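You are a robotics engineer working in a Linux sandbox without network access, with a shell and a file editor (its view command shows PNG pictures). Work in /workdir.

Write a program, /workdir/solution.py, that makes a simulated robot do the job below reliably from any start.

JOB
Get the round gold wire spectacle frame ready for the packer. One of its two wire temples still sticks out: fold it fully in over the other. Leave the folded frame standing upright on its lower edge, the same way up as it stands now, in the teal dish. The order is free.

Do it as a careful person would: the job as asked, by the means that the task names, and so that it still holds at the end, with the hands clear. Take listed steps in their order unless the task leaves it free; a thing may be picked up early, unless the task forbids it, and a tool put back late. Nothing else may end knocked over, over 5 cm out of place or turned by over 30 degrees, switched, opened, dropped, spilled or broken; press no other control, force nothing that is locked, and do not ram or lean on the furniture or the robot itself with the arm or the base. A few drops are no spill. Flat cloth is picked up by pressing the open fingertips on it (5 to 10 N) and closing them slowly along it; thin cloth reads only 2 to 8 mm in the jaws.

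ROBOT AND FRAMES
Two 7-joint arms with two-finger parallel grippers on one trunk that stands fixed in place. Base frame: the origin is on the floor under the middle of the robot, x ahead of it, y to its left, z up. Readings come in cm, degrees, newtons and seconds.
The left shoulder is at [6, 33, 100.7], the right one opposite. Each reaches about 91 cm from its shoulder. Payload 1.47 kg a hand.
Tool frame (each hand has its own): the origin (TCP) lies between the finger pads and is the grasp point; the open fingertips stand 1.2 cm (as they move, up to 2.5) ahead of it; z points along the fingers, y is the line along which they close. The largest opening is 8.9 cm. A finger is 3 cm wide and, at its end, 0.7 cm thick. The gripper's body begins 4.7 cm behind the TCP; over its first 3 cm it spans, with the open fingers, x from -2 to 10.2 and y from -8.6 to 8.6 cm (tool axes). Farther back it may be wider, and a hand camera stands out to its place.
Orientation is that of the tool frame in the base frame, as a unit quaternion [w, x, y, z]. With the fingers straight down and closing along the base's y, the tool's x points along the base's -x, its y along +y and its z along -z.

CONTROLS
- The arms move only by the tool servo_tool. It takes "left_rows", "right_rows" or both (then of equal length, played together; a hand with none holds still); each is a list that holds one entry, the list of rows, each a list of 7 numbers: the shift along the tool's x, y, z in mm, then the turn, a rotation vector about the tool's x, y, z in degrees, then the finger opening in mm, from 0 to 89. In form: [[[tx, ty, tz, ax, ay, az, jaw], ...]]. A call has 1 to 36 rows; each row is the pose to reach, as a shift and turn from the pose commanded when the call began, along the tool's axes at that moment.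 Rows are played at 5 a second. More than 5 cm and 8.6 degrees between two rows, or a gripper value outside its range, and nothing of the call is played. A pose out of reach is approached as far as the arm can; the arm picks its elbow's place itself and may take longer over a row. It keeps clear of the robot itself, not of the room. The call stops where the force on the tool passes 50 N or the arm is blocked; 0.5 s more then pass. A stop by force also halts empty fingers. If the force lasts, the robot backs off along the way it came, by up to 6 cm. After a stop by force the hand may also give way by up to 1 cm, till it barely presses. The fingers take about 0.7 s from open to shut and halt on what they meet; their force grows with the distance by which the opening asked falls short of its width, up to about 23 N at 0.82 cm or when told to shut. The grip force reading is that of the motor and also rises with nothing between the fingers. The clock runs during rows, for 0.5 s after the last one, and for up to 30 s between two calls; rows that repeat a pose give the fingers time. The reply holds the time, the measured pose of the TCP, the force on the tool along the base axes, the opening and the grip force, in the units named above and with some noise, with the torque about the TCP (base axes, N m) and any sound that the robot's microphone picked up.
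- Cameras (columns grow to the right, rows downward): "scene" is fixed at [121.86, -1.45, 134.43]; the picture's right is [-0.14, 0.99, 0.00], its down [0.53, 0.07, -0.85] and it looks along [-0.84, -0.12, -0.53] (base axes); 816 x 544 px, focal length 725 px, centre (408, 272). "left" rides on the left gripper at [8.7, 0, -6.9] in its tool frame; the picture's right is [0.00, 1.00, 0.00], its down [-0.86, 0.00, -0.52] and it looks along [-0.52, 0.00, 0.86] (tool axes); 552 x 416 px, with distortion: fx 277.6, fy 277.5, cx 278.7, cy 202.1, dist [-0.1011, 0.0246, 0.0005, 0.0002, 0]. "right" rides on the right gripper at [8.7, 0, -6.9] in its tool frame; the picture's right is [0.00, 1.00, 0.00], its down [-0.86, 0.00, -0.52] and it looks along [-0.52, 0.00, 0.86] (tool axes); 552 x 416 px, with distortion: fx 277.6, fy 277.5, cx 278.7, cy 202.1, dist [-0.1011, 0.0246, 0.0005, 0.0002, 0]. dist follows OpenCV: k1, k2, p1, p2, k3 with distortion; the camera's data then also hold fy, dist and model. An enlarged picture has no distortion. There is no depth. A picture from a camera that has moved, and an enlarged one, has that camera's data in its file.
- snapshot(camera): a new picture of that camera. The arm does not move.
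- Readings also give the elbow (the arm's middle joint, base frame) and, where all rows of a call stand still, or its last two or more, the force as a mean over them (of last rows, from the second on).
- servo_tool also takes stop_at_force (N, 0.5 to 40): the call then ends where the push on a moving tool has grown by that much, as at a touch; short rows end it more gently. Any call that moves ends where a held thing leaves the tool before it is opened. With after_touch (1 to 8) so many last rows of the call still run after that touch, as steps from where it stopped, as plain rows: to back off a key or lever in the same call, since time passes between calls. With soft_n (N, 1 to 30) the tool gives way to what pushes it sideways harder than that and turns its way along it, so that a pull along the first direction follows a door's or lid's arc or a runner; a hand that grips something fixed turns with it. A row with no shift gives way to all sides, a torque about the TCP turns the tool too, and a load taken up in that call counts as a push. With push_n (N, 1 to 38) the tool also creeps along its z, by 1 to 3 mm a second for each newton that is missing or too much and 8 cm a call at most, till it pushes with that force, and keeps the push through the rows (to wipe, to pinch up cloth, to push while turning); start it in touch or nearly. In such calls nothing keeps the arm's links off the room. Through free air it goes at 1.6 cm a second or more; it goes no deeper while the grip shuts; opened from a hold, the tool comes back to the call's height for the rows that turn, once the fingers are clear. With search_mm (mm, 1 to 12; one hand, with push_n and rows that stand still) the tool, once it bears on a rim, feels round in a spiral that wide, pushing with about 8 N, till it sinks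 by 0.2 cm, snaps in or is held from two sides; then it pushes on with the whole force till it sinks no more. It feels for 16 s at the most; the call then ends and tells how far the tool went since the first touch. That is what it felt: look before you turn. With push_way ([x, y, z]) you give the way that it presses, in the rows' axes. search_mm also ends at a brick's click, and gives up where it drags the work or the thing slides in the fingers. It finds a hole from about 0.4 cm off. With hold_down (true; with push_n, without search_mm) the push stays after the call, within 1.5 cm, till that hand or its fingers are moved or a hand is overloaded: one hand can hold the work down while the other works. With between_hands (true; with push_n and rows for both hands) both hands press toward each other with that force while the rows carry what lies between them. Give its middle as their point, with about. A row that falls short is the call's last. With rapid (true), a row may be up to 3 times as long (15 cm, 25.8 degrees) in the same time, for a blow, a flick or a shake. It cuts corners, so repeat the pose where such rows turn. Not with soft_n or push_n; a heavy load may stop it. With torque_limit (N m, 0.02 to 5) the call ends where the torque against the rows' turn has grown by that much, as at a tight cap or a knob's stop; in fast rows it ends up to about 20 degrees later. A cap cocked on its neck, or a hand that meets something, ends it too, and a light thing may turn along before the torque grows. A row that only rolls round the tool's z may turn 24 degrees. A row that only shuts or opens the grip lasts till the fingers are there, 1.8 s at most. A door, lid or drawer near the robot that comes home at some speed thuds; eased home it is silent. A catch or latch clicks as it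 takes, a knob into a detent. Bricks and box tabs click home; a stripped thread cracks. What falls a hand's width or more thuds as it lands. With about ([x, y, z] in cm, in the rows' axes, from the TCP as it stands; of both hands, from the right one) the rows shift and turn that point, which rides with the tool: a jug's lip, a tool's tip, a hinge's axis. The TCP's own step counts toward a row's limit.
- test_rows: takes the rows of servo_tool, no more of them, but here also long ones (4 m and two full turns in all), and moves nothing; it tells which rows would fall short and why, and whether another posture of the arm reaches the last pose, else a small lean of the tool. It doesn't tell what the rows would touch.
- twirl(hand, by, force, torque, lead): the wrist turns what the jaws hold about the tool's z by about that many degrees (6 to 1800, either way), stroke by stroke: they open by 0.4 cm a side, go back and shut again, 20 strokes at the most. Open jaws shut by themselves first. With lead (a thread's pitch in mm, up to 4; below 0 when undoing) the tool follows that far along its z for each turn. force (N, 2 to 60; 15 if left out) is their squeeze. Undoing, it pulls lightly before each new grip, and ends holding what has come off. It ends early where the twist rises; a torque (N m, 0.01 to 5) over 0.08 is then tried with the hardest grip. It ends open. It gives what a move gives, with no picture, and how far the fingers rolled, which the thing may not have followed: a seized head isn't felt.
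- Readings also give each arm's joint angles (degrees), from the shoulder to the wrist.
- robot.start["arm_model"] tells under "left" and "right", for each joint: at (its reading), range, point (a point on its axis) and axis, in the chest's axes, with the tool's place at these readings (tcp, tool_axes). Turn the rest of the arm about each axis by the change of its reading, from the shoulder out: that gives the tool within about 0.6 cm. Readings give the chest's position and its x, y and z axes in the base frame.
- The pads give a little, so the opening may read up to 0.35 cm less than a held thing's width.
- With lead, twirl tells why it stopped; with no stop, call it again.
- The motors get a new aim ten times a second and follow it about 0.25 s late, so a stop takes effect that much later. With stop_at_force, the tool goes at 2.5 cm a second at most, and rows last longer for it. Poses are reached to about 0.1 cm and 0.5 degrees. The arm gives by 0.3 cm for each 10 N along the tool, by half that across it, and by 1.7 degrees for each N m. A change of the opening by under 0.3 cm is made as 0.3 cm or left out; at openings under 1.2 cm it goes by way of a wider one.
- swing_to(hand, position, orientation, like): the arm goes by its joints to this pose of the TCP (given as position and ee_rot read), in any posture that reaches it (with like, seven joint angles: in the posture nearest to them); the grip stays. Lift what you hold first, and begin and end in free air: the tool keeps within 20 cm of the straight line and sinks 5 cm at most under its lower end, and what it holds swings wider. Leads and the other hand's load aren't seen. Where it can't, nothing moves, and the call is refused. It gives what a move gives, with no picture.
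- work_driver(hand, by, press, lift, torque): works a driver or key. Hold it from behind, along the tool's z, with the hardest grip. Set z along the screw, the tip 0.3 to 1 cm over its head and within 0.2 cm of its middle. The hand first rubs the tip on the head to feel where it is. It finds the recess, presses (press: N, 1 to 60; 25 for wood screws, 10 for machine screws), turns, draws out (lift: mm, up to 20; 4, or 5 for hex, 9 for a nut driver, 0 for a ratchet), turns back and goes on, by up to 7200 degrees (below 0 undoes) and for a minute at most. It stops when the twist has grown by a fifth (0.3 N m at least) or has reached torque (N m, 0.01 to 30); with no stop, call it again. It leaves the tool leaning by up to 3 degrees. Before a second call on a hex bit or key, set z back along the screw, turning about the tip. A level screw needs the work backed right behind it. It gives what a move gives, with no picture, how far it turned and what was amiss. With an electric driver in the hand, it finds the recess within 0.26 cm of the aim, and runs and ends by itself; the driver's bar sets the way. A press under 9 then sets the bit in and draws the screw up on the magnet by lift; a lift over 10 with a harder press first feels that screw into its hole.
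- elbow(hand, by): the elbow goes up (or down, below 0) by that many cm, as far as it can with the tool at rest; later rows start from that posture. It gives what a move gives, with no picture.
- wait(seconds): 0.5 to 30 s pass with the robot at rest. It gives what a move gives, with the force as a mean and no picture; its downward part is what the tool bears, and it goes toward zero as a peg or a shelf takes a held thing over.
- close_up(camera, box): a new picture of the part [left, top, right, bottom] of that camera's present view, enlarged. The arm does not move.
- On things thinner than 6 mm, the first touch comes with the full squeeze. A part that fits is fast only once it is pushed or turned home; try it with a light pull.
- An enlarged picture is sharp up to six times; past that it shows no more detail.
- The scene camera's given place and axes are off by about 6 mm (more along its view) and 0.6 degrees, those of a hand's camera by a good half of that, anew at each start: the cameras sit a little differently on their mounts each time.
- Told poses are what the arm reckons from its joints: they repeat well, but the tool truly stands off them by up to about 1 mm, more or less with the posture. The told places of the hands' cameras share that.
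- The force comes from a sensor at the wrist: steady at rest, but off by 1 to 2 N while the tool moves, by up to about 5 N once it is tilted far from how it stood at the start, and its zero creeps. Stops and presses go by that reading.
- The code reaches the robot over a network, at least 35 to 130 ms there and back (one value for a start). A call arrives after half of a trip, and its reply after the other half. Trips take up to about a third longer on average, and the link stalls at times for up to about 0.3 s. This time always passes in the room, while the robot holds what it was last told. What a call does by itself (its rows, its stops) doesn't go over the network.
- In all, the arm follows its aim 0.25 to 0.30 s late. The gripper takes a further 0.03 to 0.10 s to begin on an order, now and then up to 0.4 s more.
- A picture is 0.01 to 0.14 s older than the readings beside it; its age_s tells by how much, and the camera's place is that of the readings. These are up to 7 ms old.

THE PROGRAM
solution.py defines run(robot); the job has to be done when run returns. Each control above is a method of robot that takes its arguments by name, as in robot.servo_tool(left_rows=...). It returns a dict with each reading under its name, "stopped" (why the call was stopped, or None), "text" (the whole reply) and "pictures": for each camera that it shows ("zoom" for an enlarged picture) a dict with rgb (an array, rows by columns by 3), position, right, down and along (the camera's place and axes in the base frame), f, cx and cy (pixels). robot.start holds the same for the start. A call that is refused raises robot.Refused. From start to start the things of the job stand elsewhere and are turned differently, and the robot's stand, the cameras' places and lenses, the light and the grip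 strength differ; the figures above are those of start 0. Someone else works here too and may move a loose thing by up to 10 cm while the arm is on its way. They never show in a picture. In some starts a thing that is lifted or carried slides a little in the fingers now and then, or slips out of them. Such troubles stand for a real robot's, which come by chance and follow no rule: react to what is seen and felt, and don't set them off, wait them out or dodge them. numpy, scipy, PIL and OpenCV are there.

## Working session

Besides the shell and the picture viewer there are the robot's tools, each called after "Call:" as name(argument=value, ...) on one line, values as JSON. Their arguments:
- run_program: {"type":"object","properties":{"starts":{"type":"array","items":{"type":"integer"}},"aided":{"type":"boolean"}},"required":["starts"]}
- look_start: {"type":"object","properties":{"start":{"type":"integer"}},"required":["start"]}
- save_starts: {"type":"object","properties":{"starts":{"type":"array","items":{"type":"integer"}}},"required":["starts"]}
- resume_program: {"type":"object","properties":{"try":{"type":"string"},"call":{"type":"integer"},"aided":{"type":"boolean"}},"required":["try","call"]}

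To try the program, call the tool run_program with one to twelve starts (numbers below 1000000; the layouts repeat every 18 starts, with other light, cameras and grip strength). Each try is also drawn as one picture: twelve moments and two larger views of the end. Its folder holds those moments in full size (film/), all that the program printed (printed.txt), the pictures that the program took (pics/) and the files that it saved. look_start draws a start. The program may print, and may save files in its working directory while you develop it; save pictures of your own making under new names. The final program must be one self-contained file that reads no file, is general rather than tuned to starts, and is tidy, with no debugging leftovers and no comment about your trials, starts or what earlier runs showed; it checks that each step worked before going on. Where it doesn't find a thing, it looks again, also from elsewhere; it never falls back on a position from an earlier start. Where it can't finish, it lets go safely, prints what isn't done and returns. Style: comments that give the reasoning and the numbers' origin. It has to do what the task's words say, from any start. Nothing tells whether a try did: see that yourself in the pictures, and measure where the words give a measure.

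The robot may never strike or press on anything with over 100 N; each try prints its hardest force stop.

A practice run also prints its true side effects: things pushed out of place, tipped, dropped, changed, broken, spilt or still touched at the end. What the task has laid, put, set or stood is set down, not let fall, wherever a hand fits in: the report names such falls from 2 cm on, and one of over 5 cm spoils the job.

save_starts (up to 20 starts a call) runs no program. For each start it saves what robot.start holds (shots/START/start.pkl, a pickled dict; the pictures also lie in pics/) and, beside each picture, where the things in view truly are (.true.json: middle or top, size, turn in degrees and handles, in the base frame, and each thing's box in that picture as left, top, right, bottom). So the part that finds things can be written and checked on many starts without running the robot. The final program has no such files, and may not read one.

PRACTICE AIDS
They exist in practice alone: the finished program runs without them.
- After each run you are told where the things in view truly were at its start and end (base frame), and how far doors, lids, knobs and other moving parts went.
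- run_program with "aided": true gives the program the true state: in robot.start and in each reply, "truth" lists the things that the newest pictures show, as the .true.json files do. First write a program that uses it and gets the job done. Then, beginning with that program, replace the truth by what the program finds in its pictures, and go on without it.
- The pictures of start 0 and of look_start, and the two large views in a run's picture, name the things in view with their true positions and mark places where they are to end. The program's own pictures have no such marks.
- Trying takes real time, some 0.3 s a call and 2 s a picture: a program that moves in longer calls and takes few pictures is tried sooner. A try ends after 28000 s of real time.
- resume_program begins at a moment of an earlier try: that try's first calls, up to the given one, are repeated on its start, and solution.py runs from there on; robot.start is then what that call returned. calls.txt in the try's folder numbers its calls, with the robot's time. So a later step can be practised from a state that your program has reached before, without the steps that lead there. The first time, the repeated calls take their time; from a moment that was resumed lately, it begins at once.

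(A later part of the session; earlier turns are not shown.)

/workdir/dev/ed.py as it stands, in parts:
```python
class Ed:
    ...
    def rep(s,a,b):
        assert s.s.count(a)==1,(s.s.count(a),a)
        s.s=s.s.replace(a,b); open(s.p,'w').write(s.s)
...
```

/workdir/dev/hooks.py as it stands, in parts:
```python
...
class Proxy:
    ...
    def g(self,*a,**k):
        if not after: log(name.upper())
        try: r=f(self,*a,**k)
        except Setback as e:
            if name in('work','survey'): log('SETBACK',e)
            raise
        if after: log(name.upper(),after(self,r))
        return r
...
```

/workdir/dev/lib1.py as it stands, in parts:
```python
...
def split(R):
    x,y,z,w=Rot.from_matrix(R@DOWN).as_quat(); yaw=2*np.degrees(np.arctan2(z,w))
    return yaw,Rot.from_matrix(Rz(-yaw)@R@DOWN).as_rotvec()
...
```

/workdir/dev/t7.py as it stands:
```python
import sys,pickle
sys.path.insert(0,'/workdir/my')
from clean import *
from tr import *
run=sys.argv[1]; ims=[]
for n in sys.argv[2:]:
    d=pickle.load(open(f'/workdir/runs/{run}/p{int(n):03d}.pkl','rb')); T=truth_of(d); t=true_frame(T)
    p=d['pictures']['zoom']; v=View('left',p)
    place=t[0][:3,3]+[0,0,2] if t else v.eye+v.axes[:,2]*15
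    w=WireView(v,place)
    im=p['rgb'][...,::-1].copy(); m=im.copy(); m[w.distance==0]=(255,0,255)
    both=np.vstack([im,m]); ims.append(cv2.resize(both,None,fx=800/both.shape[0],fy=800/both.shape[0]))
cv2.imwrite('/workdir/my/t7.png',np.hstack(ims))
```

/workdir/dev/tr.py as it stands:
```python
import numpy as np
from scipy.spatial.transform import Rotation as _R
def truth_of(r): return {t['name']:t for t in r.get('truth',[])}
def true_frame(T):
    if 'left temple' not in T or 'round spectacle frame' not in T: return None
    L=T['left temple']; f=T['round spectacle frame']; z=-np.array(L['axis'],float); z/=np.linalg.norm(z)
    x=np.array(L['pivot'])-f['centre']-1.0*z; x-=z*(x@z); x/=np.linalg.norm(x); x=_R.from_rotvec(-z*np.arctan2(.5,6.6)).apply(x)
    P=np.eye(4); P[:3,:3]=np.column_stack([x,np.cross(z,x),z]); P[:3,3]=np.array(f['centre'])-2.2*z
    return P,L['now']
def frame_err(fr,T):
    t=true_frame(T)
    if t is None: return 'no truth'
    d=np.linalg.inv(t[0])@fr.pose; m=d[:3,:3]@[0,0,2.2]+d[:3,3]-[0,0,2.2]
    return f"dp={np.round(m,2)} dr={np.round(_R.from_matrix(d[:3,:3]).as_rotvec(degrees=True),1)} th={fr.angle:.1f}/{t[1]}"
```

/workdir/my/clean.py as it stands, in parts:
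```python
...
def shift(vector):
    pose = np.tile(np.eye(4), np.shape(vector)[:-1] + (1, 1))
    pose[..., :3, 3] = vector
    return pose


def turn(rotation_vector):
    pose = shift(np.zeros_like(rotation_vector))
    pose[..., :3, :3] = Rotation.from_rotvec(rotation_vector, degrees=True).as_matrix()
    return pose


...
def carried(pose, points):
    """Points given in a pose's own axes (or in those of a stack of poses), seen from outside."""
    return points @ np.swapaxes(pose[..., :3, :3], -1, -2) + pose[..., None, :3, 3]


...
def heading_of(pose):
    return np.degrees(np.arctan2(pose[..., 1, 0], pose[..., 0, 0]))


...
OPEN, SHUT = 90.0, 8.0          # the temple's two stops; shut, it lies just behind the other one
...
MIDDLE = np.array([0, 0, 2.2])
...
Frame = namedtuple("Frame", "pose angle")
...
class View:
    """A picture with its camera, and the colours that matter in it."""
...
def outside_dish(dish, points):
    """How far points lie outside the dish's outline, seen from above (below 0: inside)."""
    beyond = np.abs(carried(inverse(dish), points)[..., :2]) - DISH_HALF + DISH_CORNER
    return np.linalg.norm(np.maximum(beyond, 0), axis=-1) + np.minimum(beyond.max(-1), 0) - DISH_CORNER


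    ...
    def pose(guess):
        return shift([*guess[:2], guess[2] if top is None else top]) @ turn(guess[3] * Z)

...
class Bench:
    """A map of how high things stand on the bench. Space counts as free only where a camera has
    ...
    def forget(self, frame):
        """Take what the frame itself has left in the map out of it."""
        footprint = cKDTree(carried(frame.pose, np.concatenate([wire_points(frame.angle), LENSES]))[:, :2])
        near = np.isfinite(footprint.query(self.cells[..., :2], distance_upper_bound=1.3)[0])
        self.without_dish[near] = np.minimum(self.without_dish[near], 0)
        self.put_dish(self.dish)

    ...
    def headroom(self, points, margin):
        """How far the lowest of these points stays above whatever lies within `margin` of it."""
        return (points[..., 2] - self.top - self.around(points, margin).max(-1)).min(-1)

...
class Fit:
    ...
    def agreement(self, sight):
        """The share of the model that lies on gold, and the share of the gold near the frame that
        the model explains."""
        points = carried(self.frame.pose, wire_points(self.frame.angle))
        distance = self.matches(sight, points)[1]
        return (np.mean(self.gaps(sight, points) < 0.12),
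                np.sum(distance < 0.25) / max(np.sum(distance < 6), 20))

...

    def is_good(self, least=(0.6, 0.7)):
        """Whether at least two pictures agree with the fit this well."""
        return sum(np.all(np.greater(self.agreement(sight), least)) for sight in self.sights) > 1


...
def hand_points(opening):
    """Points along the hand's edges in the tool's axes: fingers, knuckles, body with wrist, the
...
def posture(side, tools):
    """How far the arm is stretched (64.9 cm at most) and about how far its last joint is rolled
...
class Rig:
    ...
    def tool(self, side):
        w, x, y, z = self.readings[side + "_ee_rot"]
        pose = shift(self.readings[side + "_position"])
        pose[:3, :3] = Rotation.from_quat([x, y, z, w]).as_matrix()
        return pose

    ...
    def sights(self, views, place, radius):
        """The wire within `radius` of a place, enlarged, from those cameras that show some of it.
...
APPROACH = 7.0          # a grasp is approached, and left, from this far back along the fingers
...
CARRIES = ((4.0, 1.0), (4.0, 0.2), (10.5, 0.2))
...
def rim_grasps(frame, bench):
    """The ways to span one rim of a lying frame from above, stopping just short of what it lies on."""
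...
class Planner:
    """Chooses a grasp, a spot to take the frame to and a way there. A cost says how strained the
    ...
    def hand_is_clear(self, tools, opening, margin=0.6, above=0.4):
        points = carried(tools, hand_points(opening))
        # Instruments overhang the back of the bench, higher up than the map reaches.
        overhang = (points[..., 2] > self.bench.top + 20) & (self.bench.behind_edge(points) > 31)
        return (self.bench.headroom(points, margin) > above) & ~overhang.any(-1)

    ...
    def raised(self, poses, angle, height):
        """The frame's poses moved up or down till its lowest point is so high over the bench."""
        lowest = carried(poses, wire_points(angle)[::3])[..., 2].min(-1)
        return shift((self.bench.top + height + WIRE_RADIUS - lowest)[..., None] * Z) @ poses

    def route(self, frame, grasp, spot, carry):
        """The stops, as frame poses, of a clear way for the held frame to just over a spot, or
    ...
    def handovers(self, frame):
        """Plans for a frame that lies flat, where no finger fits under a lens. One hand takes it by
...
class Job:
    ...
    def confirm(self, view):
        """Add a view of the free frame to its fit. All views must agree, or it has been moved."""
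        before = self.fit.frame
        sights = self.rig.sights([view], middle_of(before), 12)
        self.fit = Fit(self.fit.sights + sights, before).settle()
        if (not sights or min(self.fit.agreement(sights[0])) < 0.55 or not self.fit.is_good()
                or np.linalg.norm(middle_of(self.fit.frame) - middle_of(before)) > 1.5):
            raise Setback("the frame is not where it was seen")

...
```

Call:
run_program(starts=[54,55,56,57,58,59], aided=true)

```text
start 54: the program ran to its end; ended at 280 s after 199 calls; force stops 0; side effects: none; picture: runs/017_start54/film.png
truly, at the start (base frame, cm): left temple middle [68.3, -27.6, 82.4], turned to 90.0 degrees (shut 8.0, open 90.0); round spectacle frame middle [64.6, -17.2, 82.2], turned -124.0 degrees; washed dish middle [68.0, 2.0, 81.1], turned 0.0 degrees; right temple middle [64.0, -18.9, 82.4], turned to 0.0 degrees (shut 0.0, open 90.0); glasses case lid middle [66.0, -50.0, 84.8], turned to -0.0 degrees (shut 0.0, open 100.0); parts scale tare button middle [78.3, 10.5, 84.5], slid to -0.0 (shut 0.0, open 0.4); glasses case middle [66.0, -50.0, 81.4], turned -90.0 degrees; white inner box middle [64.0, 5.8, 64.8], turned -90.0 degrees
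truly, at the end (base frame, cm): left temple middle [67.5, 4.1, 82.8], turned to 8.1 degrees (shut 8.0, open 90.0); round spectacle frame middle [66.9, 1.8, 82.6], turned -59.0 degrees; washed dish middle [68.0, 2.0, 81.1], turned 0.0 degrees; glasses case lid middle [66.0, -50.0, 84.8], turned to -0.0 degrees (shut 0.0, open 100.0); glasses case middle [66.0, -50.0, 81.4], turned -90.0 degrees; parts scale power switch middle [78.2, 30.0, 83.5], turned to -0.0 degrees (shut 0.0, open 20.0); right temple middle [68.2, 0.5, 82.8], turned to 0.0 degrees (shut 0.0, open 90.0); parts scale tare button middle [78.3, 10.5, 84.5], slid to -0.0 (shut 0.0, open 0.4)
truly, parts that move: left temple turns from 8 (shut) to 90 (open) degrees: 90 at the start, 8 to 90 on the way, 8.1 at the end; right temple turns from 0 (shut) to 90 (open) degrees: 0 at the start, 0 to 0 on the way, 0 at the end; glasses case lid turns from 0 (shut) to 100 (open) degrees: -0 at the start, -0 to -0 on the way, -0 at the end; parts scale tare button slides from 0 (shut) to 4 (open) mm: -0 at the start, -0 to -0 on the way, -0 at the end; parts scale power switch turns from 0 (shut) to 20 (open) degrees: -0 at the start, -0 to -0 on the way, -0 at the end; packing bench left drawer slides from 0 (shut) to 340 (open) mm: 0 at the start, 0 to 0 on the way, 0 at the end; bar code reader power switch turns from 0 (shut) to 20 (open) degrees: -0 at the start, -0 to -0 on the way, -0 at the end; parts scale pan slides from -1 (shut) to 12 (open) mm: -0 at the start, -0 to -0 on the way, -0 at the end
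Setback: the frame is not in the fingers
Done: the folded frame stands upright in the dish.

start 55: the program ran to its end; ended at 395 s after 249 calls; force stops 0; side effects: round spectacle frame was let fall 2 cm into its place; picture: runs/017_start55/film.png
truly, at the start (base frame, cm): left temple middle [62.3, -11.6, 82.3], turned to 90.0 degrees (shut 8.0, open 90.0); round spectacle frame middle [71.8, -6.1, 82.2], turned 157.0 degrees; washed dish middle [73.0, 12.0, 81.1], turned 0.0 degrees; glasses case lid middle [71.0, -40.0, 84.8], turned to -0.0 degrees (shut 0.0, open 100.0); right temple middle [70.0, -5.8, 82.4], turned to 0.0 degrees (shut 0.0, open 90.0); glasses case middle [71.0, -40.0, 81.4], turned -90.0 degrees
truly, at the end (base frame, cm): left temple middle [69.4, 12.1, 82.6], turned to 8.0 degrees (shut 8.0, open 90.0); round spectacle frame middle [69.7, 10.4, 81.0], turned -85.0 degrees; washed dish middle [73.0, 12.0, 81.1], turned 0.0 degrees; glasses case lid middle [71.0, -40.0, 84.8], turned to -0.0 degrees (shut 0.0, open 100.0); glasses case middle [71.0, -40.0, 81.4], turned -90.0 degrees; parts scale power switch middle [83.2, 40.0, 83.5], turned to -0.0 degrees (shut 0.0, open 20.0)
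truly, parts that move: left temple turns from 8 (shut) to 90 (open) degrees: 90 at the start, 8 to 90 on the way, 8 at the end; glasses case lid turns from 0 (shut) to 100 (open) degrees: -0 at the start, -0 to -0 on the way, -0 at the end; right temple turns from 0 (shut) to 90 (open) degrees: 0 at the start, 0 to 0 on the way, -0 at the end; parts scale tare button slides from 0 (shut) to 4 (open) mm: -0 at the start, -0 to -0 on the way, -0 at the end; parts scale power switch turns from 0 (shut) to 20 (open) degrees: -0 at the start, -0 to -0 on the way, -0 at the end; packing bench left drawer slides from 0 (shut) to 340 (open) mm: 0 at the start, 0 to 0 on the way, 0 at the end; bar code reader power switch turns from 0 (shut) to 20 (open) degrees: -0 at the start, -0 to -0 on the way, -0 at the end; parts scale pan slides from -1 (shut) to 12 (open) mm: -0 at the start, -0 to -0 on the way, -0 at the end
Setback: no clear way to move the frame was found
Setback: the frame is not in the fingers
Setback: no clear way to move the frame was found
Setback: no clear way to move the frame was found
Setback: no clear way to move the frame was found
Setback: no clear way to move the frame was found
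Setback: no clear way to move the frame was found
Setback: no clear way to move the frame was found
Setback: no clear way to move the frame was found
Setback: no clear way to move the frame was found
Setback: no clear way to move the frame was found
Not done: the frame is not upright.

start 56: the program ran to its end; ended at 353 s after 237 calls; force stops 0; side effects: none; picture: runs/017_start56/film.png
truly, at the start (base frame, cm): left temple middle [65.5, -27.2, 82.4], turned to 90.0 degrees (shut 8.0, open 90.0); round spectacle frame middle [73.9, -20.1, 82.2], turned 167.0 degrees; washed dish middle [68.0, 12.0, 81.1], turned 0.0 degrees; glasses case lid middle [66.0, -40.0, 84.8], turned to -0.0 degrees (shut 0.0, open 100.0); glasses case middle [66.0, -40.0, 81.4], turned -90.0 degrees
truly, at the end (base frame, cm): left temple middle [69.2, 14.1, 82.8], turned to 8.5 degrees (shut 8.0, open 90.0); round spectacle frame middle [67.6, 12.3, 82.6], turned -87.0 degrees; washed dish middle [68.0, 12.0, 81.1], turned 0.0 degrees; glasses case lid middle [66.0, -40.0, 84.8], turned to -0.0 degrees (shut 0.0, open 100.0); glasses case middle [66.0, -40.0, 81.4], turned -90.0 degrees; parts scale power switch middle [78.2, 40.0, 83.5], turned to -0.0 degrees (shut 0.0, open 20.0); parts scale tare button middle [78.3, 20.5, 84.5], slid to -0.0 (shut 0.0, open 0.4); right temple middle [68.2, 10.5, 82.8], turned to 0.0 degrees (shut 0.0, open 90.0); label printer power switch middle [90.2, -57.2, 84.1], turned to -0.0 degrees (shut 0.0, open 20.0)
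truly, parts that move: left temple turns from 8 (shut) to 90 (open) degrees: 90 at the start, 8 to 90 on the way, 8.5 at the end; glasses case lid turns from 0 (shut) to 100 (open) degrees: -0 at the start, -0 to -0 on the way, -0 at the end; parts scale tare button slides from 0 (shut) to 4 (open) mm: -0 at the start, -0 to -0 on the way, -0 at the end; parts scale power switch turns from 0 (shut) to 20 (open) degrees: -0 at the start, -0 to -0 on the way, -0 at the end; right temple turns from 0 (shut) to 90 (open) degrees: 0 at the start, 0 to 0 on the way, 0 at the end; bar code reader power switch turns from 0 (shut) to 20 (open) degrees: -0 at the start, -0 to -0 on the way, -0 at the end; label printer power switch turns from 0 (shut) to 20 (open) degrees: -0 at the start, -0 to -0 on the way, -0 at the end; packing bench left drawer slides from 0 (shut) to 340 (open) mm: 0 at the start, 0 to 0 on the way, 0 at the end
Setback: the frame is not where it was seen
Setback: the frame is not in the fingers
Done: the folded frame stands upright in the dish.

start 57: the program ran to its end; ended at 231 s after 176 calls; force stops 0; side effects: none; picture: runs/017_start57/film.png
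truly, at the start (base frame, cm): left temple middle [64.6, -1.8, 82.4], turned to 90.0 degrees (shut 8.0, open 90.0); round spectacle frame middle [72.0, -9.9, 82.2], turned 79.0 degrees; washed dish middle [63.0, 17.0, 81.1], turned 0.0 degrees; glasses case lid middle [61.0, -35.0, 84.8], turned to -0.0 degrees (shut 0.0, open 100.0); glasses case middle [61.0, -35.0, 81.4], turned -90.0 degrees; right temple middle [71.9, -8.1, 82.4], turned to 0.0 degrees (shut 0.0, open 90.0); parts scale tare button middle [73.3, 25.5, 84.5], slid to -0.0 (shut 0.0, open 0.4); white inner box middle [59.0, 20.8, 64.8], turned -90.0 degrees
truly, at the end (base frame, cm): left temple middle [61.0, 17.3, 82.8], turned to 8.0 degrees (shut 8.0, open 90.0); round spectacle frame middle [63.2, 16.4, 82.6], turned 21.0 degrees; washed dish middle [63.0, 17.0, 81.1], turned 0.0 degrees; glasses case lid middle [61.0, -35.0, 84.8], turned to -0.0 degrees (shut 0.0, open 100.0); glasses case middle [61.0, -35.0, 81.4], turned -90.0 degrees; right temple middle [64.7, 17.5, 82.8], turned to 0.0 degrees (shut 0.0, open 90.0); parts scale tare button middle [73.3, 25.5, 84.5], slid to -0.0 (shut 0.0, open 0.4); parts scale power switch middle [73.2, 45.0, 83.5], turned to -0.0 degrees (shut 0.0, open 20.0)
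truly, parts that move: left temple turns from 8 (shut) to 90 (open) degrees: 90 at the start, 8 to 90 on the way, 8 at the end; glasses case lid turns from 0 (shut) to 100 (open) degrees: -0 at the start, -0 to -0 on the way, -0 at the end; right temple turns from 0 (shut) to 90 (open) degrees: 0 at the start, 0 to 0 on the way, 0 at the end; parts scale tare button slides from 0 (shut) to 4 (open) mm: -0 at the start, -0 to -0 on the way, -0 at the end; parts scale pan slides from -1 (shut) to 12 (open) mm: -0 at the start, -0 to -0 on the way, -0 at the end; label printer power switch turns from 0 (shut) to 20 (open) degrees: -0 at the start, -0 to -0 on the way, -0 at the end; parts scale power switch turns from 0 (shut) to 20 (open) degrees: -0 at the start, -0 to -0 on the way, -0 at the end; bar code reader power switch turns from 0 (shut) to 20 (open) degrees: -0 at the start, -0 to -0 on the way, -0 at the end
Setback: the frame is not in the fingers
Done: the folded frame stands upright in the dish.

start 58: the program ran to its end; ended at 342 s after 231 calls; force stops 0; side effects: none; picture: runs/017_start58/film.png
truly, at the start (base frame, cm): left temple middle [57.9, -19.0, 82.4], turned to 90.0 degrees (shut 8.0, open 90.0); round spectacle frame middle [61.0, -29.6, 82.2], turned 53.0 degrees; washed dish middle [58.0, 2.0, 81.1], turned 0.0 degrees; glasses case lid middle [56.0, -50.0, 84.8], turned to -0.0 degrees (shut 0.0, open 100.0); right temple middle [61.7, -27.9, 82.4], turned to 0.0 degrees (shut 0.0, open 90.0); parts scale tare button middle [68.3, 10.5, 84.5], slid to -0.0 (shut 0.0, open 0.4); glasses case middle [56.0, -50.0, 81.4], turned -90.0 degrees; white inner box middle [54.0, 5.8, 64.8], turned -90.0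 degrees; parts scale power switch middle [68.2, 30.0, 83.5], turned to -0.0 degrees (shut 0.0, open 20.0); packing bench left drawer middle [62.0, 15.0, 64.8], slid to 0.0 (shut 0.0, open 34.0)
truly, at the end (base frame, cm): left temple middle [59.5, 3.6, 82.8], turned to 9.3 degrees (shut 8.0, open 90.0); round spectacle frame middle [58.0, 1.6, 82.6], turned -79.0 degrees; washed dish middle [58.0, 2.0, 81.1], turned 0.0 degrees; glasses case lid middle [56.0, -50.0, 84.8], turned to -0.0 degrees (shut 0.0, open 100.0); glasses case middle [56.0, -50.0, 81.4], turned -90.0 degrees; parts scale power switch middle [68.2, 30.0, 83.5], turned to -0.0 degrees (shut 0.0, open 20.0); parts scale tare button middle [68.3, 10.5, 84.5], slid to -0.0 (shut 0.0, open 0.4); right temple middle [58.8, 0.0, 82.8], turned to 0.0 degrees (shut 0.0, open 90.0)
truly, parts that move: left temple turns from 8 (shut) to 90 (open) degrees: 90 at the start, 8 to 90 on the way, 9.3 at the end; glasses case lid turns from 0 (shut) to 100 (open) degrees: -0 at the start, -0 to -0 on the way, -0 at the end; right temple turns from 0 (shut) to 90 (open) degrees: 0 at the start, 0 to 0 on the way, 0 at the end; parts scale tare button slides from 0 (shut) to 4 (open) mm: -0 at the start, -0 to -0 on the way, -0 at the end; parts scale power switch turns from 0 (shut) to 20 (open) degrees: -0 at the start, -0 to -0 on the way, -0 at the end; packing bench left drawer slides from 0 (shut) to 340 (open) mm: 0 at the start, 0 to 0 on the way, 0 at the end; parts scale pan slides from -1 (shut) to 12 (open) mm: -0 at the start, -0 to -0 on the way, -0 at the end; label printer power switch turns from 0 (shut) to 20 (open) degrees: -0 at the start, -0 to -0 on the way, -0 at the end
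Setback: the frame is not in the fingers
Done: the folded frame stands upright in the dish.

start 59: the program ran to its end; ended at 296 s after 214 calls; force stops 0; side effects: none; picture: runs/017_start59/film.png
truly, at the start (base frame, cm): left temple middle [69.3, -8.3, 82.4], turned to 90.0 degrees (shut 8.0, open 90.0); round spectacle frame middle [59.9, -14.0, 82.2], turned -22.0 degrees; washed dish middle [53.0, 12.0, 81.1], turned 0.0 degrees; glasses case lid middle [51.0, -40.0, 84.8], turned to -0.0 degrees (shut 0.0, open 100.0); right temple middle [61.7, -14.2, 82.4], turned to 0.0 degrees (shut 0.0, open 90.0); glasses case middle [51.0, -40.0, 81.4], turned -90.0 degrees; parts scale tare button middle [63.3, 20.5, 84.5], slid to -0.0 (shut 0.0, open 0.4)
truly, at the end (base frame, cm): left temple middle [54.4, 13.3, 82.8], turned to 8.0 degrees (shut 8.0, open 90.0); round spectacle frame middle [52.5, 11.9, 82.6], turned -99.0 degrees; washed dish middle [53.0, 12.1, 81.1], turned 0.0 degrees; glasses case lid middle [51.0, -40.0, 84.8], turned to -0.0 degrees (shut 0.0, open 100.0); glasses case middle [51.0, -40.0, 81.4], turned -90.0 degrees; parts scale tare button middle [63.3, 20.5, 84.5], slid to -0.0 (shut 0.0, open 0.4); right temple middle [52.7, 10.0, 82.8], turned to 0.0 degrees (shut 0.0, open 90.0); parts scale power switch middle [63.2, 40.0, 83.5], turned to -0.0 degrees (shut 0.0, open 20.0); parts scale pan middle [82.0, 30.0, 88.8], slid to -0.0 (shut -0.1, open 1.2); label printer power switch middle [75.2, -57.2, 84.1], turned to -0.0 degrees (shut 0.0, open 20.0)
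truly, parts that move: left temple turns from 8 (shut) to 90 (open) degrees: 90 at the start, 8 to 90 on the way, 8 at the end; glasses case lid turns from 0 (shut) to 100 (open) degrees: -0 at the start, -0 to -0 on the way, -0 at the end; right temple turns from 0 (shut) to 90 (open) degrees: 0 at the start, 0 to 0 on the way, 0 at the end; parts scale tare button slides from 0 (shut) to 4 (open) mm: -0 at the start, -0 to -0 on the way, -0 at the end; parts scale power switch turns from 0 (shut) to 20 (open) degrees: -0 at the start, -0 to -0 on the way, -0 at the end; parts scale pan slides from -1 (shut) to 12 (open) mm: -0 at the start, -0 to -0 on the way, -0 at the end; label printer power switch turns from 0 (shut) to 20 (open) degrees: -0 at the start, -0 to -0 on the way, -0 at the end; packing bench left drawer slides from 0 (shut) to 340 (open) mm: 0 at the start, 0 to 0 on the way, 0 at the end
Setback: the frame is not in the fingers
Done: the folded frame stands upright in the dish.
```

```bash
cd /workdir/runs && for s in 54 55 56 57 58 59; do echo == $s; grep -E "CHOOSE|SETBACK|SURVEY|END|REFUSED|swing|IS_GOOD False|DROP" 017_start$s/log.txt | cut -c1-200 | uniq -f3 | head -24; done
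```

```text
== 54
[  15.5 #9] SURVEY dish err [-1.1  0.3  0.4] todo ['the temple is not folded in', 'the frame is not in the dish'] th=90.4 tilt=0.4
[  23.3 #14] CHOOSE right lens-1 tilt15 flip-1 open31 c0.0 [] folds=False taker=None stops=4 to [ 60.5 -18.   84. ] yaw -90
[  57.5 #42] SURVEY dish err [-0.4  0.4  1.1] todo ['the temple is not folded in', 'the frame is not in the dish'] th=89.5 tilt=0.4
[  65.3 #47] CHOOSE left lens-1 tilt-45 flip+1 open30 c2.7 [(20, 1), (30, 1), (37, 1)] folds=True taker=None stops=1 to [ 60.6 -18.   80. ] yaw -89
[ 128.0 #89] CHOOSE left lens-1 tilt-43 flip+1 open30 c2.7 [(20, 1), (30, 1), (37, 1)] folds=False taker=None stops=4 to [66.   2.2 84.4] yaw -81
[ 128.0 #89] DROP at 6 of 24
[ 134.5 #93] SETBACK the frame is not in the fingers
[ 140.8 #102] SURVEY dish err [-0.3  0.3  0.7] todo ['the frame is not in the dish', 'the frame is not upright'] th=7.9 tilt=89.3
[ 148.6 #107] CHOOSE right lens+1 tilt2 flip-1 open58 c1.9 [] folds=False taker=left lens-1 tilt-15 flip-1 open31 c3.0 [] stops=3 to [ 64.4 -16.   85.7] yaw -150
[ 200.0 #145] CHOOSE left lens-1 tilt-15 flip-1 open31 c3.0 [] folds=False taker=None stops=3 to [ 60.  -18.   83.9] yaw -90
[ 226.7 #164] SURVEY dish err [-1.3  0.2  0.4] todo ['the frame is not in the dish'] th=8.3 tilt=0.9
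[ 234.5 #169] CHOOSE left lens-1 tilt-25 flip+1 open31 c0.9 [] folds=False taker=None stops=4 to [66.7  1.9 84.1] yaw -62
[ 278.7 #199] SURVEY dish err [-1.3  0.2  0.4] todo [] th=8.2 tilt=0.5
[ 278.7 #199] END th=8.1 tilt=0.6 off=[-1.1 -0.2  0.4]
== 55
[   9.9 #8] SURVEY dish err [-0.   0.8  0.3] todo ['the temple is not folded in', 'the frame is not in the dish'] th=89.8 tilt=0.6
[  17.8 #13] CHOOSE right lens-1 tilt35 flip-1 open31 c1.1 [] folds=False taker=None stops=4 to [64.8 -9.  83.6] yaw -90
[  53.1 #39] SURVEY dish err [ 0.1 -0.5 -1. ] todo ['the temple is not folded in', 'the frame is not in the dish'] th=89.7 tilt=0.7
[  66.4 #43]   r n=swing_to [51.84, -14.28, 102.12] w=8.87 F=1 q=-4 -21 22 148 -42 3 66 fr=[65.1 -9.5 80. ] yaw=-88 tilt=0 th=90.0  
[  67.5 #47] CHOOSE left lens-1 tilt-45 flip+1 open30 c2.7 [(20, 1), (30, 1), (37, 1)] folds=True taker=None stops=4 to [64.8 -9.  83.5] yaw -90
[ 136.1 #95] SETBACK no clear way to move the frame was found
[ 148.0 #107] SURVEY dish err [ 0.2 -0.4 -0.9] todo ['the frame is not in the dish'] th=7.9 tilt=0.6
[ 156.0 #112] CHOOSE left lens-1 tilt-25 flip+1 open31 c0.9 [] folds=False taker=None stops=4 to [72.6 12.3 83.6] yaw -71
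[ 176.4 #120] DROP at 22 of 24
[ 185.7 #124] SETBACK the frame is not in the fingers
[ 197.6 #137] SURVEY dish err [0.1 0.8 0.4] todo ['the frame is not upright'] th=8.0 tilt=89.3
[ 206.4 #141] SETBACK no clear way to move the frame was found
[ 220.1 #149] SURVEY dish err [ 0.3 -0.8 -0.9] todo ['the frame is not upright'] th=7.9 tilt=89.1
[ 228.2 #153] SETBACK no clear way to move the frame was found
[ 242.1 #161] SURVEY dish err [ 0.1 -0.5 -0.9] todo ['the frame is not upright'] th=8.0 tilt=88.6
[ 250.1 #165] SETBACK no clear way to move the frame was found
[ 263.5 #173] SURVEY dish err [ 0.2 -0.3 -0.9] todo ['the frame is not upright'] th=8.0 tilt=89.7
[ 271.6 #177] SETBACK no clear way to move the frame was found
[ 286.7 #187] SURVEY dish err [0.1 0.8 0.5] todo ['the frame is not upright'] th=8.1 tilt=89.0
[ 294.7 #191] SETBACK no clear way to move the frame was found
[ 308.0 #199] SURVEY dish err [0.1 0.2 0. ] todo ['the frame is not upright'] th=8.0 tilt=89.3
[ 316.0 #203] SETBACK no clear way to move the frame was found
[ 329.3 #211] SURVEY dish err [0.1 0.3 0. ] todo ['the frame is not upright'] th=7.9 tilt=88.9
[ 337.1 #215] SETBACK no clear way to move the frame was found
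== 56
[   9.7 #8] SURVEY dish err [-0.1  0.1  0.2] todo ['the temple is not folded in', 'the frame is not in the dish'] th=89.7 tilt=0.2
[  17.7 #13] CHOOSE right lens-1 tilt25 flip-1 open31 c0.3 [] folds=False taker=None stops=4 to [60.7 -9.  84.2] yaw -105
[  56.8 #41] SURVEY dish err [-0.   0.2  0.3] todo ['the temple is not folded in', 'the frame is not in the dish'] th=89.9 tilt=0.3
[  64.8 #46] CHOOSE left lens-1 tilt-35 flip-1 open30 c1.7 [(20, 1), (30, 1), (37, 1)] folds=True taker=None stops=1 to [60.9 -9.  80.3] yaw -103
[  82.7 #52] SETBACK the frame is not where it was seen
[  96.0 #62] SURVEY dish err [0.1 0.2 0.5] todo ['the temple is not folded in', 'the frame is not in the dish'] th=89.5 tilt=0.5
[ 104.1 #67] CHOOSE left lens-1 tilt-45 flip+1 open30 c3.0 [(20, 1), (30, 1), (37, 1)] folds=True taker=None stops=4 to [60.2 -9.  84.3] yaw -75
[ 174.6 #116] CHOOSE left lens-1 tilt-43 flip+1 open30 c3.0 [(20, 1), (30, 1), (37, 1)] folds=False taker=None stops=4 to [67.3 11.9 84.1] yaw -40
[ 174.6 #116] DROP at 8 of 24
[ 183.5 #120] SETBACK the frame is not in the fingers
[ 194.6 #133] SURVEY dish err [-0.1  0.2  0.2] todo ['the frame is not in the dish', 'the frame is not upright'] th=8.0 tilt=89.4
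[ 202.9 #138] CHOOSE right lens+1 tilt-10 flip-1 open58 c2.1 [] folds=False taker=left lens-1 tilt-15 flip-1 open31 c0.0 [] stops=3 to [ 64.6 -10.3  86.1] yaw -165
[ 255.9 #175] CHOOSE left lens-1 tilt-15 flip-1 open31 c0.0 [] folds=False taker=None stops=3 to [63.7 33.  83.9] yaw -90
[ 289.2 #198] SURVEY dish err [-0.1  0.2  0.3] todo ['the frame is not in the dish'] th=7.8 tilt=0.6
[ 299.4 #205] CHOOSE left lens-1 tilt-25 flip-1 open31 c0.3 [(20, 1), (30, 1)] folds=False taker=None stops=4 to [67.4 12.2 84.2] yaw -90
[ 351.4 #237] SURVEY dish err [-0.1  0.2  0.2] todo [] th=8.4 tilt=0.4
[ 351.4 #237] END th=8.5 tilt=0.6 off=[-0.4  0.3  0.4]
== 57
[   9.6 #8] SURVEY dish err [-0.2 -0.6 -0.5] todo ['the temple is not folded in', 'the frame is not in the dish'] th=89.8 tilt=0.8
[  19.1 #15] CHOOSE right lens-1 tilt-35 flip+1 open30 c1.0 [(37, 1)] folds=True taker=None stops=4 to [67.9 -6.  83.7] yaw 90
[  81.3 #63] CHOOSE right lens-1 tilt-37 flip+1 open30 c1.0 [(37, 1)] folds=False taker=None stops=4 to [62.2 16.3 83.7] yaw 79
[  81.3 #63] DROP at 23 of 25
[  90.9 #67] SETBACK the frame is not in the fingers
[  98.7 #76] SURVEY dish err [-0.8 -0.3  0.2] todo ['the frame is not upright'] th=8.1 tilt=89.3
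[ 106.0 #81] CHOOSE left lens+1 tilt-13 flip+1 open58 c1.9 [] folds=False taker=right lens-1 tilt-15 flip+1 open31 c0.0 [] stops=4 to [ 58.1 -10.5  83.6] yaw 15
[ 161.6 #118] CHOOSE right lens-1 tilt-15 flip+1 open31 c0.0 [] folds=False taker=None stops=4 to [ 58.6 -11.7  83.5] yaw 17
[ 180.5 #137] SURVEY dish err [-0.8 -0.3  0.3] todo ['the frame is not in the dish'] th=8.0 tilt=0.4
[ 188.6 #147] CHOOSE right lens-1 tilt-25 flip+1 open31 c0.3 [] folds=False taker=None stops=4 to [63.1 16.2 83.6] yaw 19
[ 230.3 #176] SURVEY dish err [-0.7 -0.3  0.3] todo [] th=7.9 tilt=0.6
[ 230.3 #176] END th=8.0 tilt=0.6 off=[ 0.2 -0.6  0.4]
== 58
[  15.5 #9] SURVEY dish err [ 0.1 -0.1  0.5] todo ['the temple is not folded in', 'the frame is not in the dish'] th=90.2 tilt=0.4
[  27.6 #18] CHOOSE right lens-1 tilt15 flip+1 open31 c0.0 [] folds=False taker=None stops=4 to [ 53.9 -24.   84. ] yaw -75
[  77.8 #49] SURVEY dish err [ 0.1 -0.1  0.6] todo ['the temple is not folded in', 'the frame is not in the dish'] th=89.1 tilt=1.2
[  89.7 #58] CHOOSE left lens-1 tilt-35 flip+1 open30 c1.0 [(37, 1)] folds=True taker=None stops=1 to [ 54.1 -24.3  80. ] yaw -74
[ 157.0 #101] CHOOSE left lens-1 tilt-36 flip+1 open30 c1.0 [(37, 1)] folds=False taker=None stops=4 to [57.6  1.8 83.7] yaw -79
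[ 157.0 #101] DROP at 26 of 27
[ 167.4 #105] SETBACK the frame is not in the fingers
[ 173.2 #114] SURVEY dish err [ 0.1 -0.   0.6] todo ['the frame is not upright'] th=7.9 tilt=89.1
[ 185.2 #123] CHOOSE right lens+1 tilt-19 flip-1 open58 c2.0 [] folds=False taker=left lens-1 tilt-15 flip-1 open31 c0.0 [] stops=3 to [ 57.5 -16.3  84.2] yaw -150
[ 244.3 #161] CHOOSE left lens-1 tilt-15 flip-1 open31 c0.0 [] folds=False taker=None stops=3 to [ 50.7 -18.   84. ] yaw -105
[ 274.6 #184] SURVEY dish err [0.1 0.  0.6] todo ['the frame is not in the dish'] th=7.8 tilt=0.4
[ 286.8 #193] CHOOSE left lens-1 tilt-25 flip+1 open31 c0.3 [] folds=False taker=None stops=4 to [57.9  1.9 83.9] yaw -81
[ 341.2 #231] SURVEY dish err [0.2 0.  0.5] todo [] th=9.0 tilt=0.7
[ 341.2 #231] END th=9.3 tilt=0.6 off=[-0.  -0.4  0.4]
== 59
[   9.6 #8] SURVEY dish err [-0.3 -0.4 -0.4] todo ['the temple is not folded in', 'the frame is not in the dish'] th=90.4 tilt=0.2
[  21.2 #21] CHOOSE left lens-1 tilt-45 flip+1 open30 c2.7 [(20, 1), (30, 1), (37, 1)] folds=True taker=None stops=4 to [ 55.  -18.   83.5] yaw -75
[ 100.6 #76] CHOOSE left lens-1 tilt-43 flip+1 open30 c2.7 [(20, 1), (30, 1), (37, 1)] folds=False taker=None stops=4 to [51.7 11.4 83.5] yaw -71
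[ 100.6 #76] DROP at 15 of 29
[ 108.6 #80] SETBACK the frame is not in the fingers
[ 116.5 #91] SURVEY dish err [-0.2 -0.3 -0.3] todo ['the frame is not in the dish', 'the frame is not upright'] th=8.6 tilt=89.3
[ 128.2 #100] CHOOSE right lens+1 tilt17 flip-1 open58 c1.9 [] folds=False taker=left lens-1 tilt-15 flip-1 open31 c0.0 [] stops=3 to [50.1 -7.1 83.7] yaw -135
[ 169.0 #121]   l n=swing_to [46.03, 3.23, 99.55] w=8.89 F=1 q=72 -18 -36 143 51 16 26 fr=[50.2 -7.2 84.1] yaw=-135 tilt=46 th=8.0 tip=[ 3.4 -0.6  2.2] z=[-0.   -1.   -0.01]  
[ 188.0 #143] CHOOSE left lens-1 tilt-15 flip-1 open31 c0.0 [] folds=False taker=None stops=4 to [49.  -6.1 83.6] yaw -135
[ 214.2 #166] SURVEY dish err [-0.4 -0.3 -0. ] todo ['the frame is not in the dish'] th=7.9 tilt=0.2
[ 226.7 #175] CHOOSE left lens-1 tilt-25 flip-1 open31 c0.4 [(20, 1), (30, 1)] folds=False taker=None stops=5 to [52.3 11.8 83.6] yaw -100
[ 294.9 #214] SURVEY dish err [-0.3 -0.3  0. ] todo [] th=8.0 tilt=0.5
[ 294.9 #214] END th=8.0 tilt=0.6 off=[-0.5 -0.2  0.4]
```

```bash
cd /workdir/runs && grep -E "#(4[2-9]|5[0-4])\]" 017_start56/log.txt | cut -c1-260; echo; grep -E "#(9[0-9])\]" 017_start55/log.txt | cut -c1-260
```

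```text
[  60.5 #42]   l n=5 [40.19, 36.05, 111.11] w=8.88 F=1 q=-7 -12 -30 120 46 105 -130 fr=[60.9 -8.9 80. ] yaw=-103 tilt=0 th=89.9  
[  64.8 #43]   r n=18 [47.61, -13.82, 103.27] w=8.88 F=0 q=-151 28 175 150 -58 17 79 fr=[60.9 -8.9 80. ] yaw=-103 tilt=0 th=89.9  
[  64.8 #45] IS_GOOD True dp=[0.12 0.02 0.28] dr=[-0.2  0.1 -0. ] th=89.9/89.9 [('l', 0.93, 0.99), ('r', 1.0, 0.99), ('s', 1.0, 0.99), ('r', 0.97, 1.0)]
[  64.8 #45] PUT_DISH [68.2 12.1 80.3] -1
[  64.8 #45] PUT_DISH [68.2 12.1 80.3] -1
[  64.8 #46] CHOOSE left lens-1 tilt-35 flip-1 open30 c1.7 [(20, 1), (30, 1), (37, 1)] folds=True taker=None stops=1 to [60.9 -9.  80.3] yaw -103
[  64.8 #46] TAKE
[  73.6 #47]   r n=18 [40.21, -51.96, 111.04] w=8.88 F=1 q=-103 92 120 95 -22 107 -72 fr=[60.9 -8.9 80. ] yaw=-103 tilt=0 th=89.9  
[  81.4 #48]   l n=35 [61.95, 2.47, 91.83] w=8.88 F=1 q=-15 49 52 77 -8 67 96 fr=[60.9 -8.9 80. ] yaw=-103 tilt=0 th=89.9  
[  82.7 #49]   l n=3 [63.24, 0.36, 90.7] w=8.88 F=1 q=-16 50 52 81 -3 57 101 fr=[60.9 -8.9 80. ] yaw=-103 tilt=0 th=89.9  
[  82.7 #52] SETBACK the frame is not where it was seen
[  82.7 #52] LET_GO
[  85.2 #53]   l n=7 [64.08, 4.13, 96.52] w=8.88 F=1 q=-20 46 55 77 -2 66 100 fr=[60.9 -8.9 80. ] yaw=-103 tilt=0 th=89.9  
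[  92.9 #54]   l n=35 [49.0, 22.79, 110.48] w=8.88 F=1 q=-5 -21 -2 129 52 67 -114 fr=[60.9 -8.9 80. ] yaw=-103 tilt=0 th=89.9  

[ 126.2 #90] IS_GOOD True dp=[-0.34 -0.04  0.03] dr=[ 0.6  1.8 -0. ] th=7.1/8.0 [('l', 0.87, 0.98), ('r', 0.9, 0.75)]
[ 134.8 #91]   r n=35 [41.78, -49.81, 110.18] w=8.87 F=1 q=70 -90 -61 107 -26 95 -68 fr=[64.8 -8.9 80.3] yaw=-91 tilt=2 th=8.0 tip=[-4.3  0.   1.7] z=[ 0.72 -0.05 -0.7 ]  
[ 136.1 #92]   r n=3 [40.32, -52.06, 111.18] w=8.87 F=1 q=76 -89 -62 94 -20 107 -74 fr=[64.8 -8.9 80.3] yaw=-91 tilt=2 th=8.0 tip=[-4.3  0.   1.7] z=[ 0.72 -0.05 -0.7 ]  
[ 136.1 #92] BRING_OVER_DISH
[ 136.1 #95] PUT_DISH [73.5 14.  79.2] -1
[ 136.1 #95] SETBACK no clear way to move the frame was found
[ 136.1 #95] LET_GO
[ 136.1 #95] BRING_OVER_BENCH
[ 136.1 #95] LOWER
[ 138.1 #96]   l n=3 [64.91, -2.75, 83.65] w=1.01 F=1 q=31 47 -17 81 71 63 -111 fr=[64.7 -8.9 80.3] yaw=-90 tilt=2 th=8.0 tip=[-4.2  0.1  1.8] z=[ 0.71 -0.05 -0.7 ]  
[ 139.5 #97]   l n=25 [64.93, -2.78, 83.44] w=1.01 F=0 q=31 47 -16 81 71 62 -112 fr=[64.7 -9.  80.1] yaw=-90 tilt=2 th=8.0 tip=[-4.3  0.1  1.8] z=[ 0.71 -0.05 -0.7 ] STOP stopped in row 4 (lee force on the tool changed by as much 
[ 139.5 #97] RELEASE
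[ 140.8 #98]   l n=2 [64.93, -2.78, 83.44] w=1.37 F=1 q=31 47 -16 81 71 62 -112 fr=[64.7 -8.8 80. ] yaw=-91 tilt=1 th=8.0  
[ 143.7 #99]   l n=11 [65.29, 2.42, 88.12] w=1.37 F=1 q=27 41 -18 84 67 68 -111 fr=[64.7 -8.8 80. ] yaw=-91 tilt=1 th=8.0  
```

```bash
cd /workdir/dev && ls ../runs/017_start56/p05*; python3 t7.py 017_start56 52
```

```text
../runs/017_start56/p051.pkl
../runs/017_start56/p052.pkl
../runs/017_start56/p057.pkl
../runs/017_start56/p058.pkl
../runs/017_start56/p059.pkl
```

View /workdir/my/t7.png

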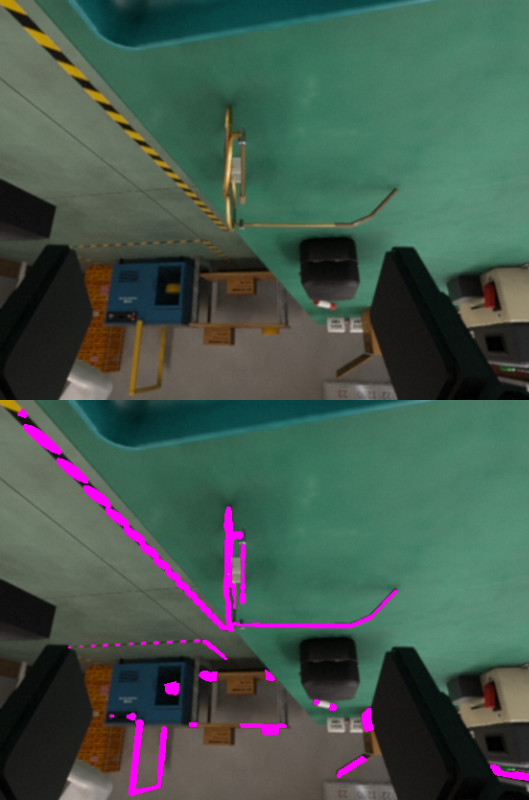

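```bash
cd /workdir && dev/edit <<'EOF'
from ed import Ed
e=Ed('c_vision.py')
e.rep('''    def is_good(self, least=(0.6, 0.7)):
        """Whether at least two pictures agree with the fit this well."""
        return sum(np.all(np.greater(self.agreement(sight), least)) for sight in self.sights) > 1
''','''    def agrees(self, sight, least):
        return np.all(np.greater(self.agreement(sight), least))

    def is_good(self, least=(0.6, 0.7)):
        return sum(self.agrees(sight, least) for sight in self.sights) > 1
''')
e=Ed('f_job.py')
e.rep('''        if (not sights or min(self.fit.agreement(sights[0])) < 0.55 or not self.fit.is_good()
''','''        # A low view also shows the yellow tape on the floor, so much may stay unexplained in it.
        if (not sights or not self.fit.agrees(sights[0], (0.55, 0.25)) or not self.fit.is_good()
''')
EOF
dev/build.sh; cd dev; cat > benches.py <<'EOF'
import sys,pickle,glob,re
sys.path.insert(0,'/workdir/my')
from clean import *
from tr import *
np.set_printoptions(suppress=True,linewidth=200)
RUNS={int(r.split('start')[1])%18:r for r in sorted(glob.glob('/workdir/runs/01[126]_*'))}
def gs(g): return f"{g.side} lens{np.sign(g.tool[0,3]):+.0f} tilt{np.degrees(np.arctan2(-g.tool[0,2],-g.tool[2,2])):.0f} flip{np.sign(g.tool[0,0]):+.0f} c{g.cost:.1f}"
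def bench_of(layout):
    fs=sorted(glob.glob(RUNS[layout]+'/p[0-9]*.pkl')); V=[];T={}
    for f in fs:
        d=pickle.load(open(f,'rb')); T={**truth_of(d),**T}
        for c,p in d['pictures'].items():
            if c!='zoom': V.append(View(c,p))
        if len(V)==4: break
    dish=shift([*T['washed dish']['centre'][:2],80.]); b=Bench(V,dish); fr=Frame(*true_frame(T)); b.forget(fr)
    return b,fr
def lying(pl,place,yaw,roll,ang=SHUT):
    b=pl.bench; P=shift([*place,80])@turn(yaw*Z)@turn(roll*X)@shift(-MIDDLE)
    return Frame(pl.raised(P,ang,0.3*(outside_dish(b.dish,P[:3,3])[0]<0)),ang)
EOF
cat > t10.py <<'EOF'
from benches import *
from multiprocessing import Pool
import time
def one(layout):
    b,fr=bench_of(layout); pl=Planner(b,1); out=[]; t0=time.time()
    d=b.dish[:2,3]; r=np.random.default_rng(layout)
    for place in (d,d+[-3,-19]):
        s=''
        for yaw,roll in ((-80,90),(-70,-85),(-30,90),(70,90),(70,-85),(20,-85)):
            p=next(pl.handovers(lying(pl,place+r.uniform(-2,2,2),yaw,roll)),None); s+=p.grasp.side[0] if p else '.'
        out.append(s)
    return layout,d,out,round(time.time()-t0)
for r in Pool(2).imap(one,[0,1,2,3,5,9,13,16]): print(*r,flush=True)
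EOF
time python3 t10.py
```

```text
1366 solution.py
0 [68.  2.] ['lrlrrr', 'rrrrrr'] 31
1 [73. 12.] ['lll..l', 'rrlrrr'] 23
2 [68. 12.] ['llllll', 'rrlrrr'] 32
3 [63. 17.] ['llllll', 'rrlllr'] 39
5 [53. 12.] ['lrlllr', 'rrllrr'] 54
9 [73. 12.] ['lll.rl', 'rllrrr'] 21multiprocessing.pool.RemoteTraceback: 
"""
Traceback (most recent call last):
  File "/workdir/dev/t10.py", line 5, in one
    b,fr=bench_of(layout); pl=Planner(b,1); out=[]; t0=time.time()
         ~~~~~~~~^^^^^^^^
  File "/workdir/dev/benches.py", line 9, in bench_of
    fs=sorted(glob.glob(RUNS[layout]+'/p[0-9]*.pkl')); V=[];T={}
                        ~~~~^^^^^^^^
KeyError: 13
"""

The above exception was the direct cause of the following exception:

Traceback (most recent call last):
  File "/workdir/dev/t10.py", line 13, in <module>
    for r in Pool(2).imap(one,[0,1,2,3,5,9,13,16]): print(*r,flush=True)
             ~~~~~~~~~~~~^^^^^^^^^^^^^^^^^^^^^^^^^
KeyError: 13

real	1m50.979s
user	3m18.194s
sys	0m20.065s
```

```bash
cd /workdir/dev; cat > t11.py <<'EOF'
from benches import *
L=lambda n:pickle.load(open(f'/workdir/runs/017_start55/p{n:03d}.pkl','rb'))
print(sorted(glob.glob('/workdir/runs/017_start55/p1[34]*')))
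b,_=bench_of(1); pl=Planner(b,1)
fr=Frame(*true_frame(truth_of(L(136)))); print(np.round(fr.pose,2))
for g in rim_grasps(fr,b):
    ways=fr.pose@g.tool@shift(-np.linspace(0, APPROACH, 4)[:, None] * Z)
    s,r=posture(g.side,ways)
    if g.side=='left': print(gs(g),np.round(s),np.round(r),pl.hand_is_clear(ways,g.opening),np.round(b.headroom(carried(ways[0],hand_points(58)),.6),1))
pl.ranked=lambda f,o:o
for plan,spots,costs in pl.handovers(fr):
    ok=np.isfinite(costs); i=costs.argmin()
    print(gs(plan.grasp),gs(plan.taker),ok.sum(),np.round(spots[i][:3,3]),round(heading_of(spots[i])),costs[i], ok.any() and [pl.route(fr,plan.grasp,spots[i],c) is not None for c in CARRIES])
EOF
python3 t11.py
```

```text
['/workdir/runs/017_start55/p132.pkl', '/workdir/runs/017_start55/p133.pkl', '/workdir/runs/017_start55/p134.pkl', '/workdir/runs/017_start55/p135.pkl', '/workdir/runs/017_start55/p136.pkl', '/workdir/runs/017_start55/p137.pkl', '/workdir/runs/017_start55/p140.pkl', '/workdir/runs/017_start55/p141.pkl', '/workdir/runs/017_start55/p144.pkl', '/workdir/runs/017_start55/p145.pkl', '/workdir/runs/017_start55/p146.pkl', '/workdir/runs/017_start55/p147.pkl', '/workdir/runs/017_start55/p148.pkl', '/workdir/runs/017_start55/p149.pkl']
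[[ 0.08  0.01 -1.   71.89]
 [-1.   -0.   -0.08 10.58]
 [-0.    1.    0.01 80.98]
 [ 0.    0.    0.    1.  ]]
left lens+1 tilt-5 flip+1 c1.9 [62. 62. 63. 63.] [63. 63. 63. 63.] [False  True  True  True] 0.3
left lens+1 tilt-88 flip+1 c6.9 [58. 58. 58. 59.] [70. 70. 71. 72.] [False  True  True  True] 0.1
left lens+1 tilt88 flip+1 c6.9 [66. 67. 68. 68.] [57. 57. 56. 56.] [ True  True  True  True] 0.5
left lens+1 tilt-5 flip-1 c1.9 [62. 62. 63. 63.] [-117. -117. -117. -117.] [False  True  True  True] 0.3
left lens+1 tilt88 flip-1 c6.9 [66. 67. 68. 68.] [-123. -123. -124. -124.] [ True  True  True  True] 0.5
left lens+1 tilt-88 flip-1 c6.9 [58. 58. 58. 59.] [-110. -110. -109. -108.] [False  True  True  True] 0.1
left lens-1 tilt-5 flip+1 c1.9 [59. 59. 60. 60.] [69. 69. 69. 69.] [False  True  True  True] 0.3
left lens-1 tilt-88 flip+1 c6.9 [56. 56. 57. 57.] [76. 76. 77. 78.] [False  True  True  True] 0.1
left lens-1 tilt88 flip+1 c6.9 [63. 63. 64. 65.] [62. 62. 61. 61.] [False  True  True  True] 0.1
left lens-1 tilt-5 flip-1 c1.9 [59. 59. 60. 60.] [-111. -111. -111. -111.] [False  True  True  True] 0.3
left lens-1 tilt88 flip-1 c6.9 [63. 63. 64. 65.] [-118. -118. -119. -119.] [False  True  True  True] 0.1
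left lens-1 tilt-88 flip-1 c6.9 [56. 56. 57. 57.] [-104. -104. -103. -102.] [False  True  True  True] 0.1
```

```bash
cd /workdir && grep -n "RIM_OPENING\|hand_is_clear\|holding_cost(giver" src/*.py | cut -c1-170; cd dev; python3 - <<'EOF'
import pickle,cv2,numpy as np
ims=[pickle.load(open(f'/workdir/runs/017_start55/p{n}.pkl','rb'))['pictures']['zoom']['rgb'][...,::-1] for n in(135,136,141)]
cv2.imwrite('/workdir/my/t7.png',np.hstack([cv2.resize(i,None,fx=450/i.shape[0],fy=450/i.shape[0]) for i in ims]))
EOF
```

```text
src/e_plan.py:14:RIM_OPENING = 58        # a rim is 4.4 cm high; this leaves 0.7 cm to spare on each side
src/e_plan.py:74:        hand = carried(tool, hand_points(RIM_OPENING))
src/e_plan.py:80:                yield Grasp(side, inverse(frame.pose) @ tool, RIM_OPENING, cost, [])
src/e_plan.py:112:    def hand_is_clear(self, tools, opening, margin=0.6, above=0.4):
src/e_plan.py:122:        return self.hand_is_clear(tools, WIDE).all() and not low.any()
src/e_plan.py:127:        costs[within] += np.where(self.hand_is_clear(tools[within], opening), 0, np.inf)
src/e_plan.py:144:            cost[within] += np.where(self.hand_is_clear(tools[within], 0).all(1), 0, np.inf)
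src/e_plan.py:193:                    and self.hand_is_clear(tools, grasp.opening - 18, margin).all()):
src/e_plan.py:233:            cost = giver.cost + self.holding_cost(giver, frame.pose[None])[0]
src/e_plan.py:235:                costs = cost + way_costs + self.holding_cost(giver, tipped)
src/f_job.py:237:        rig.move_jaws(giver, [RIM_OPENING])
```

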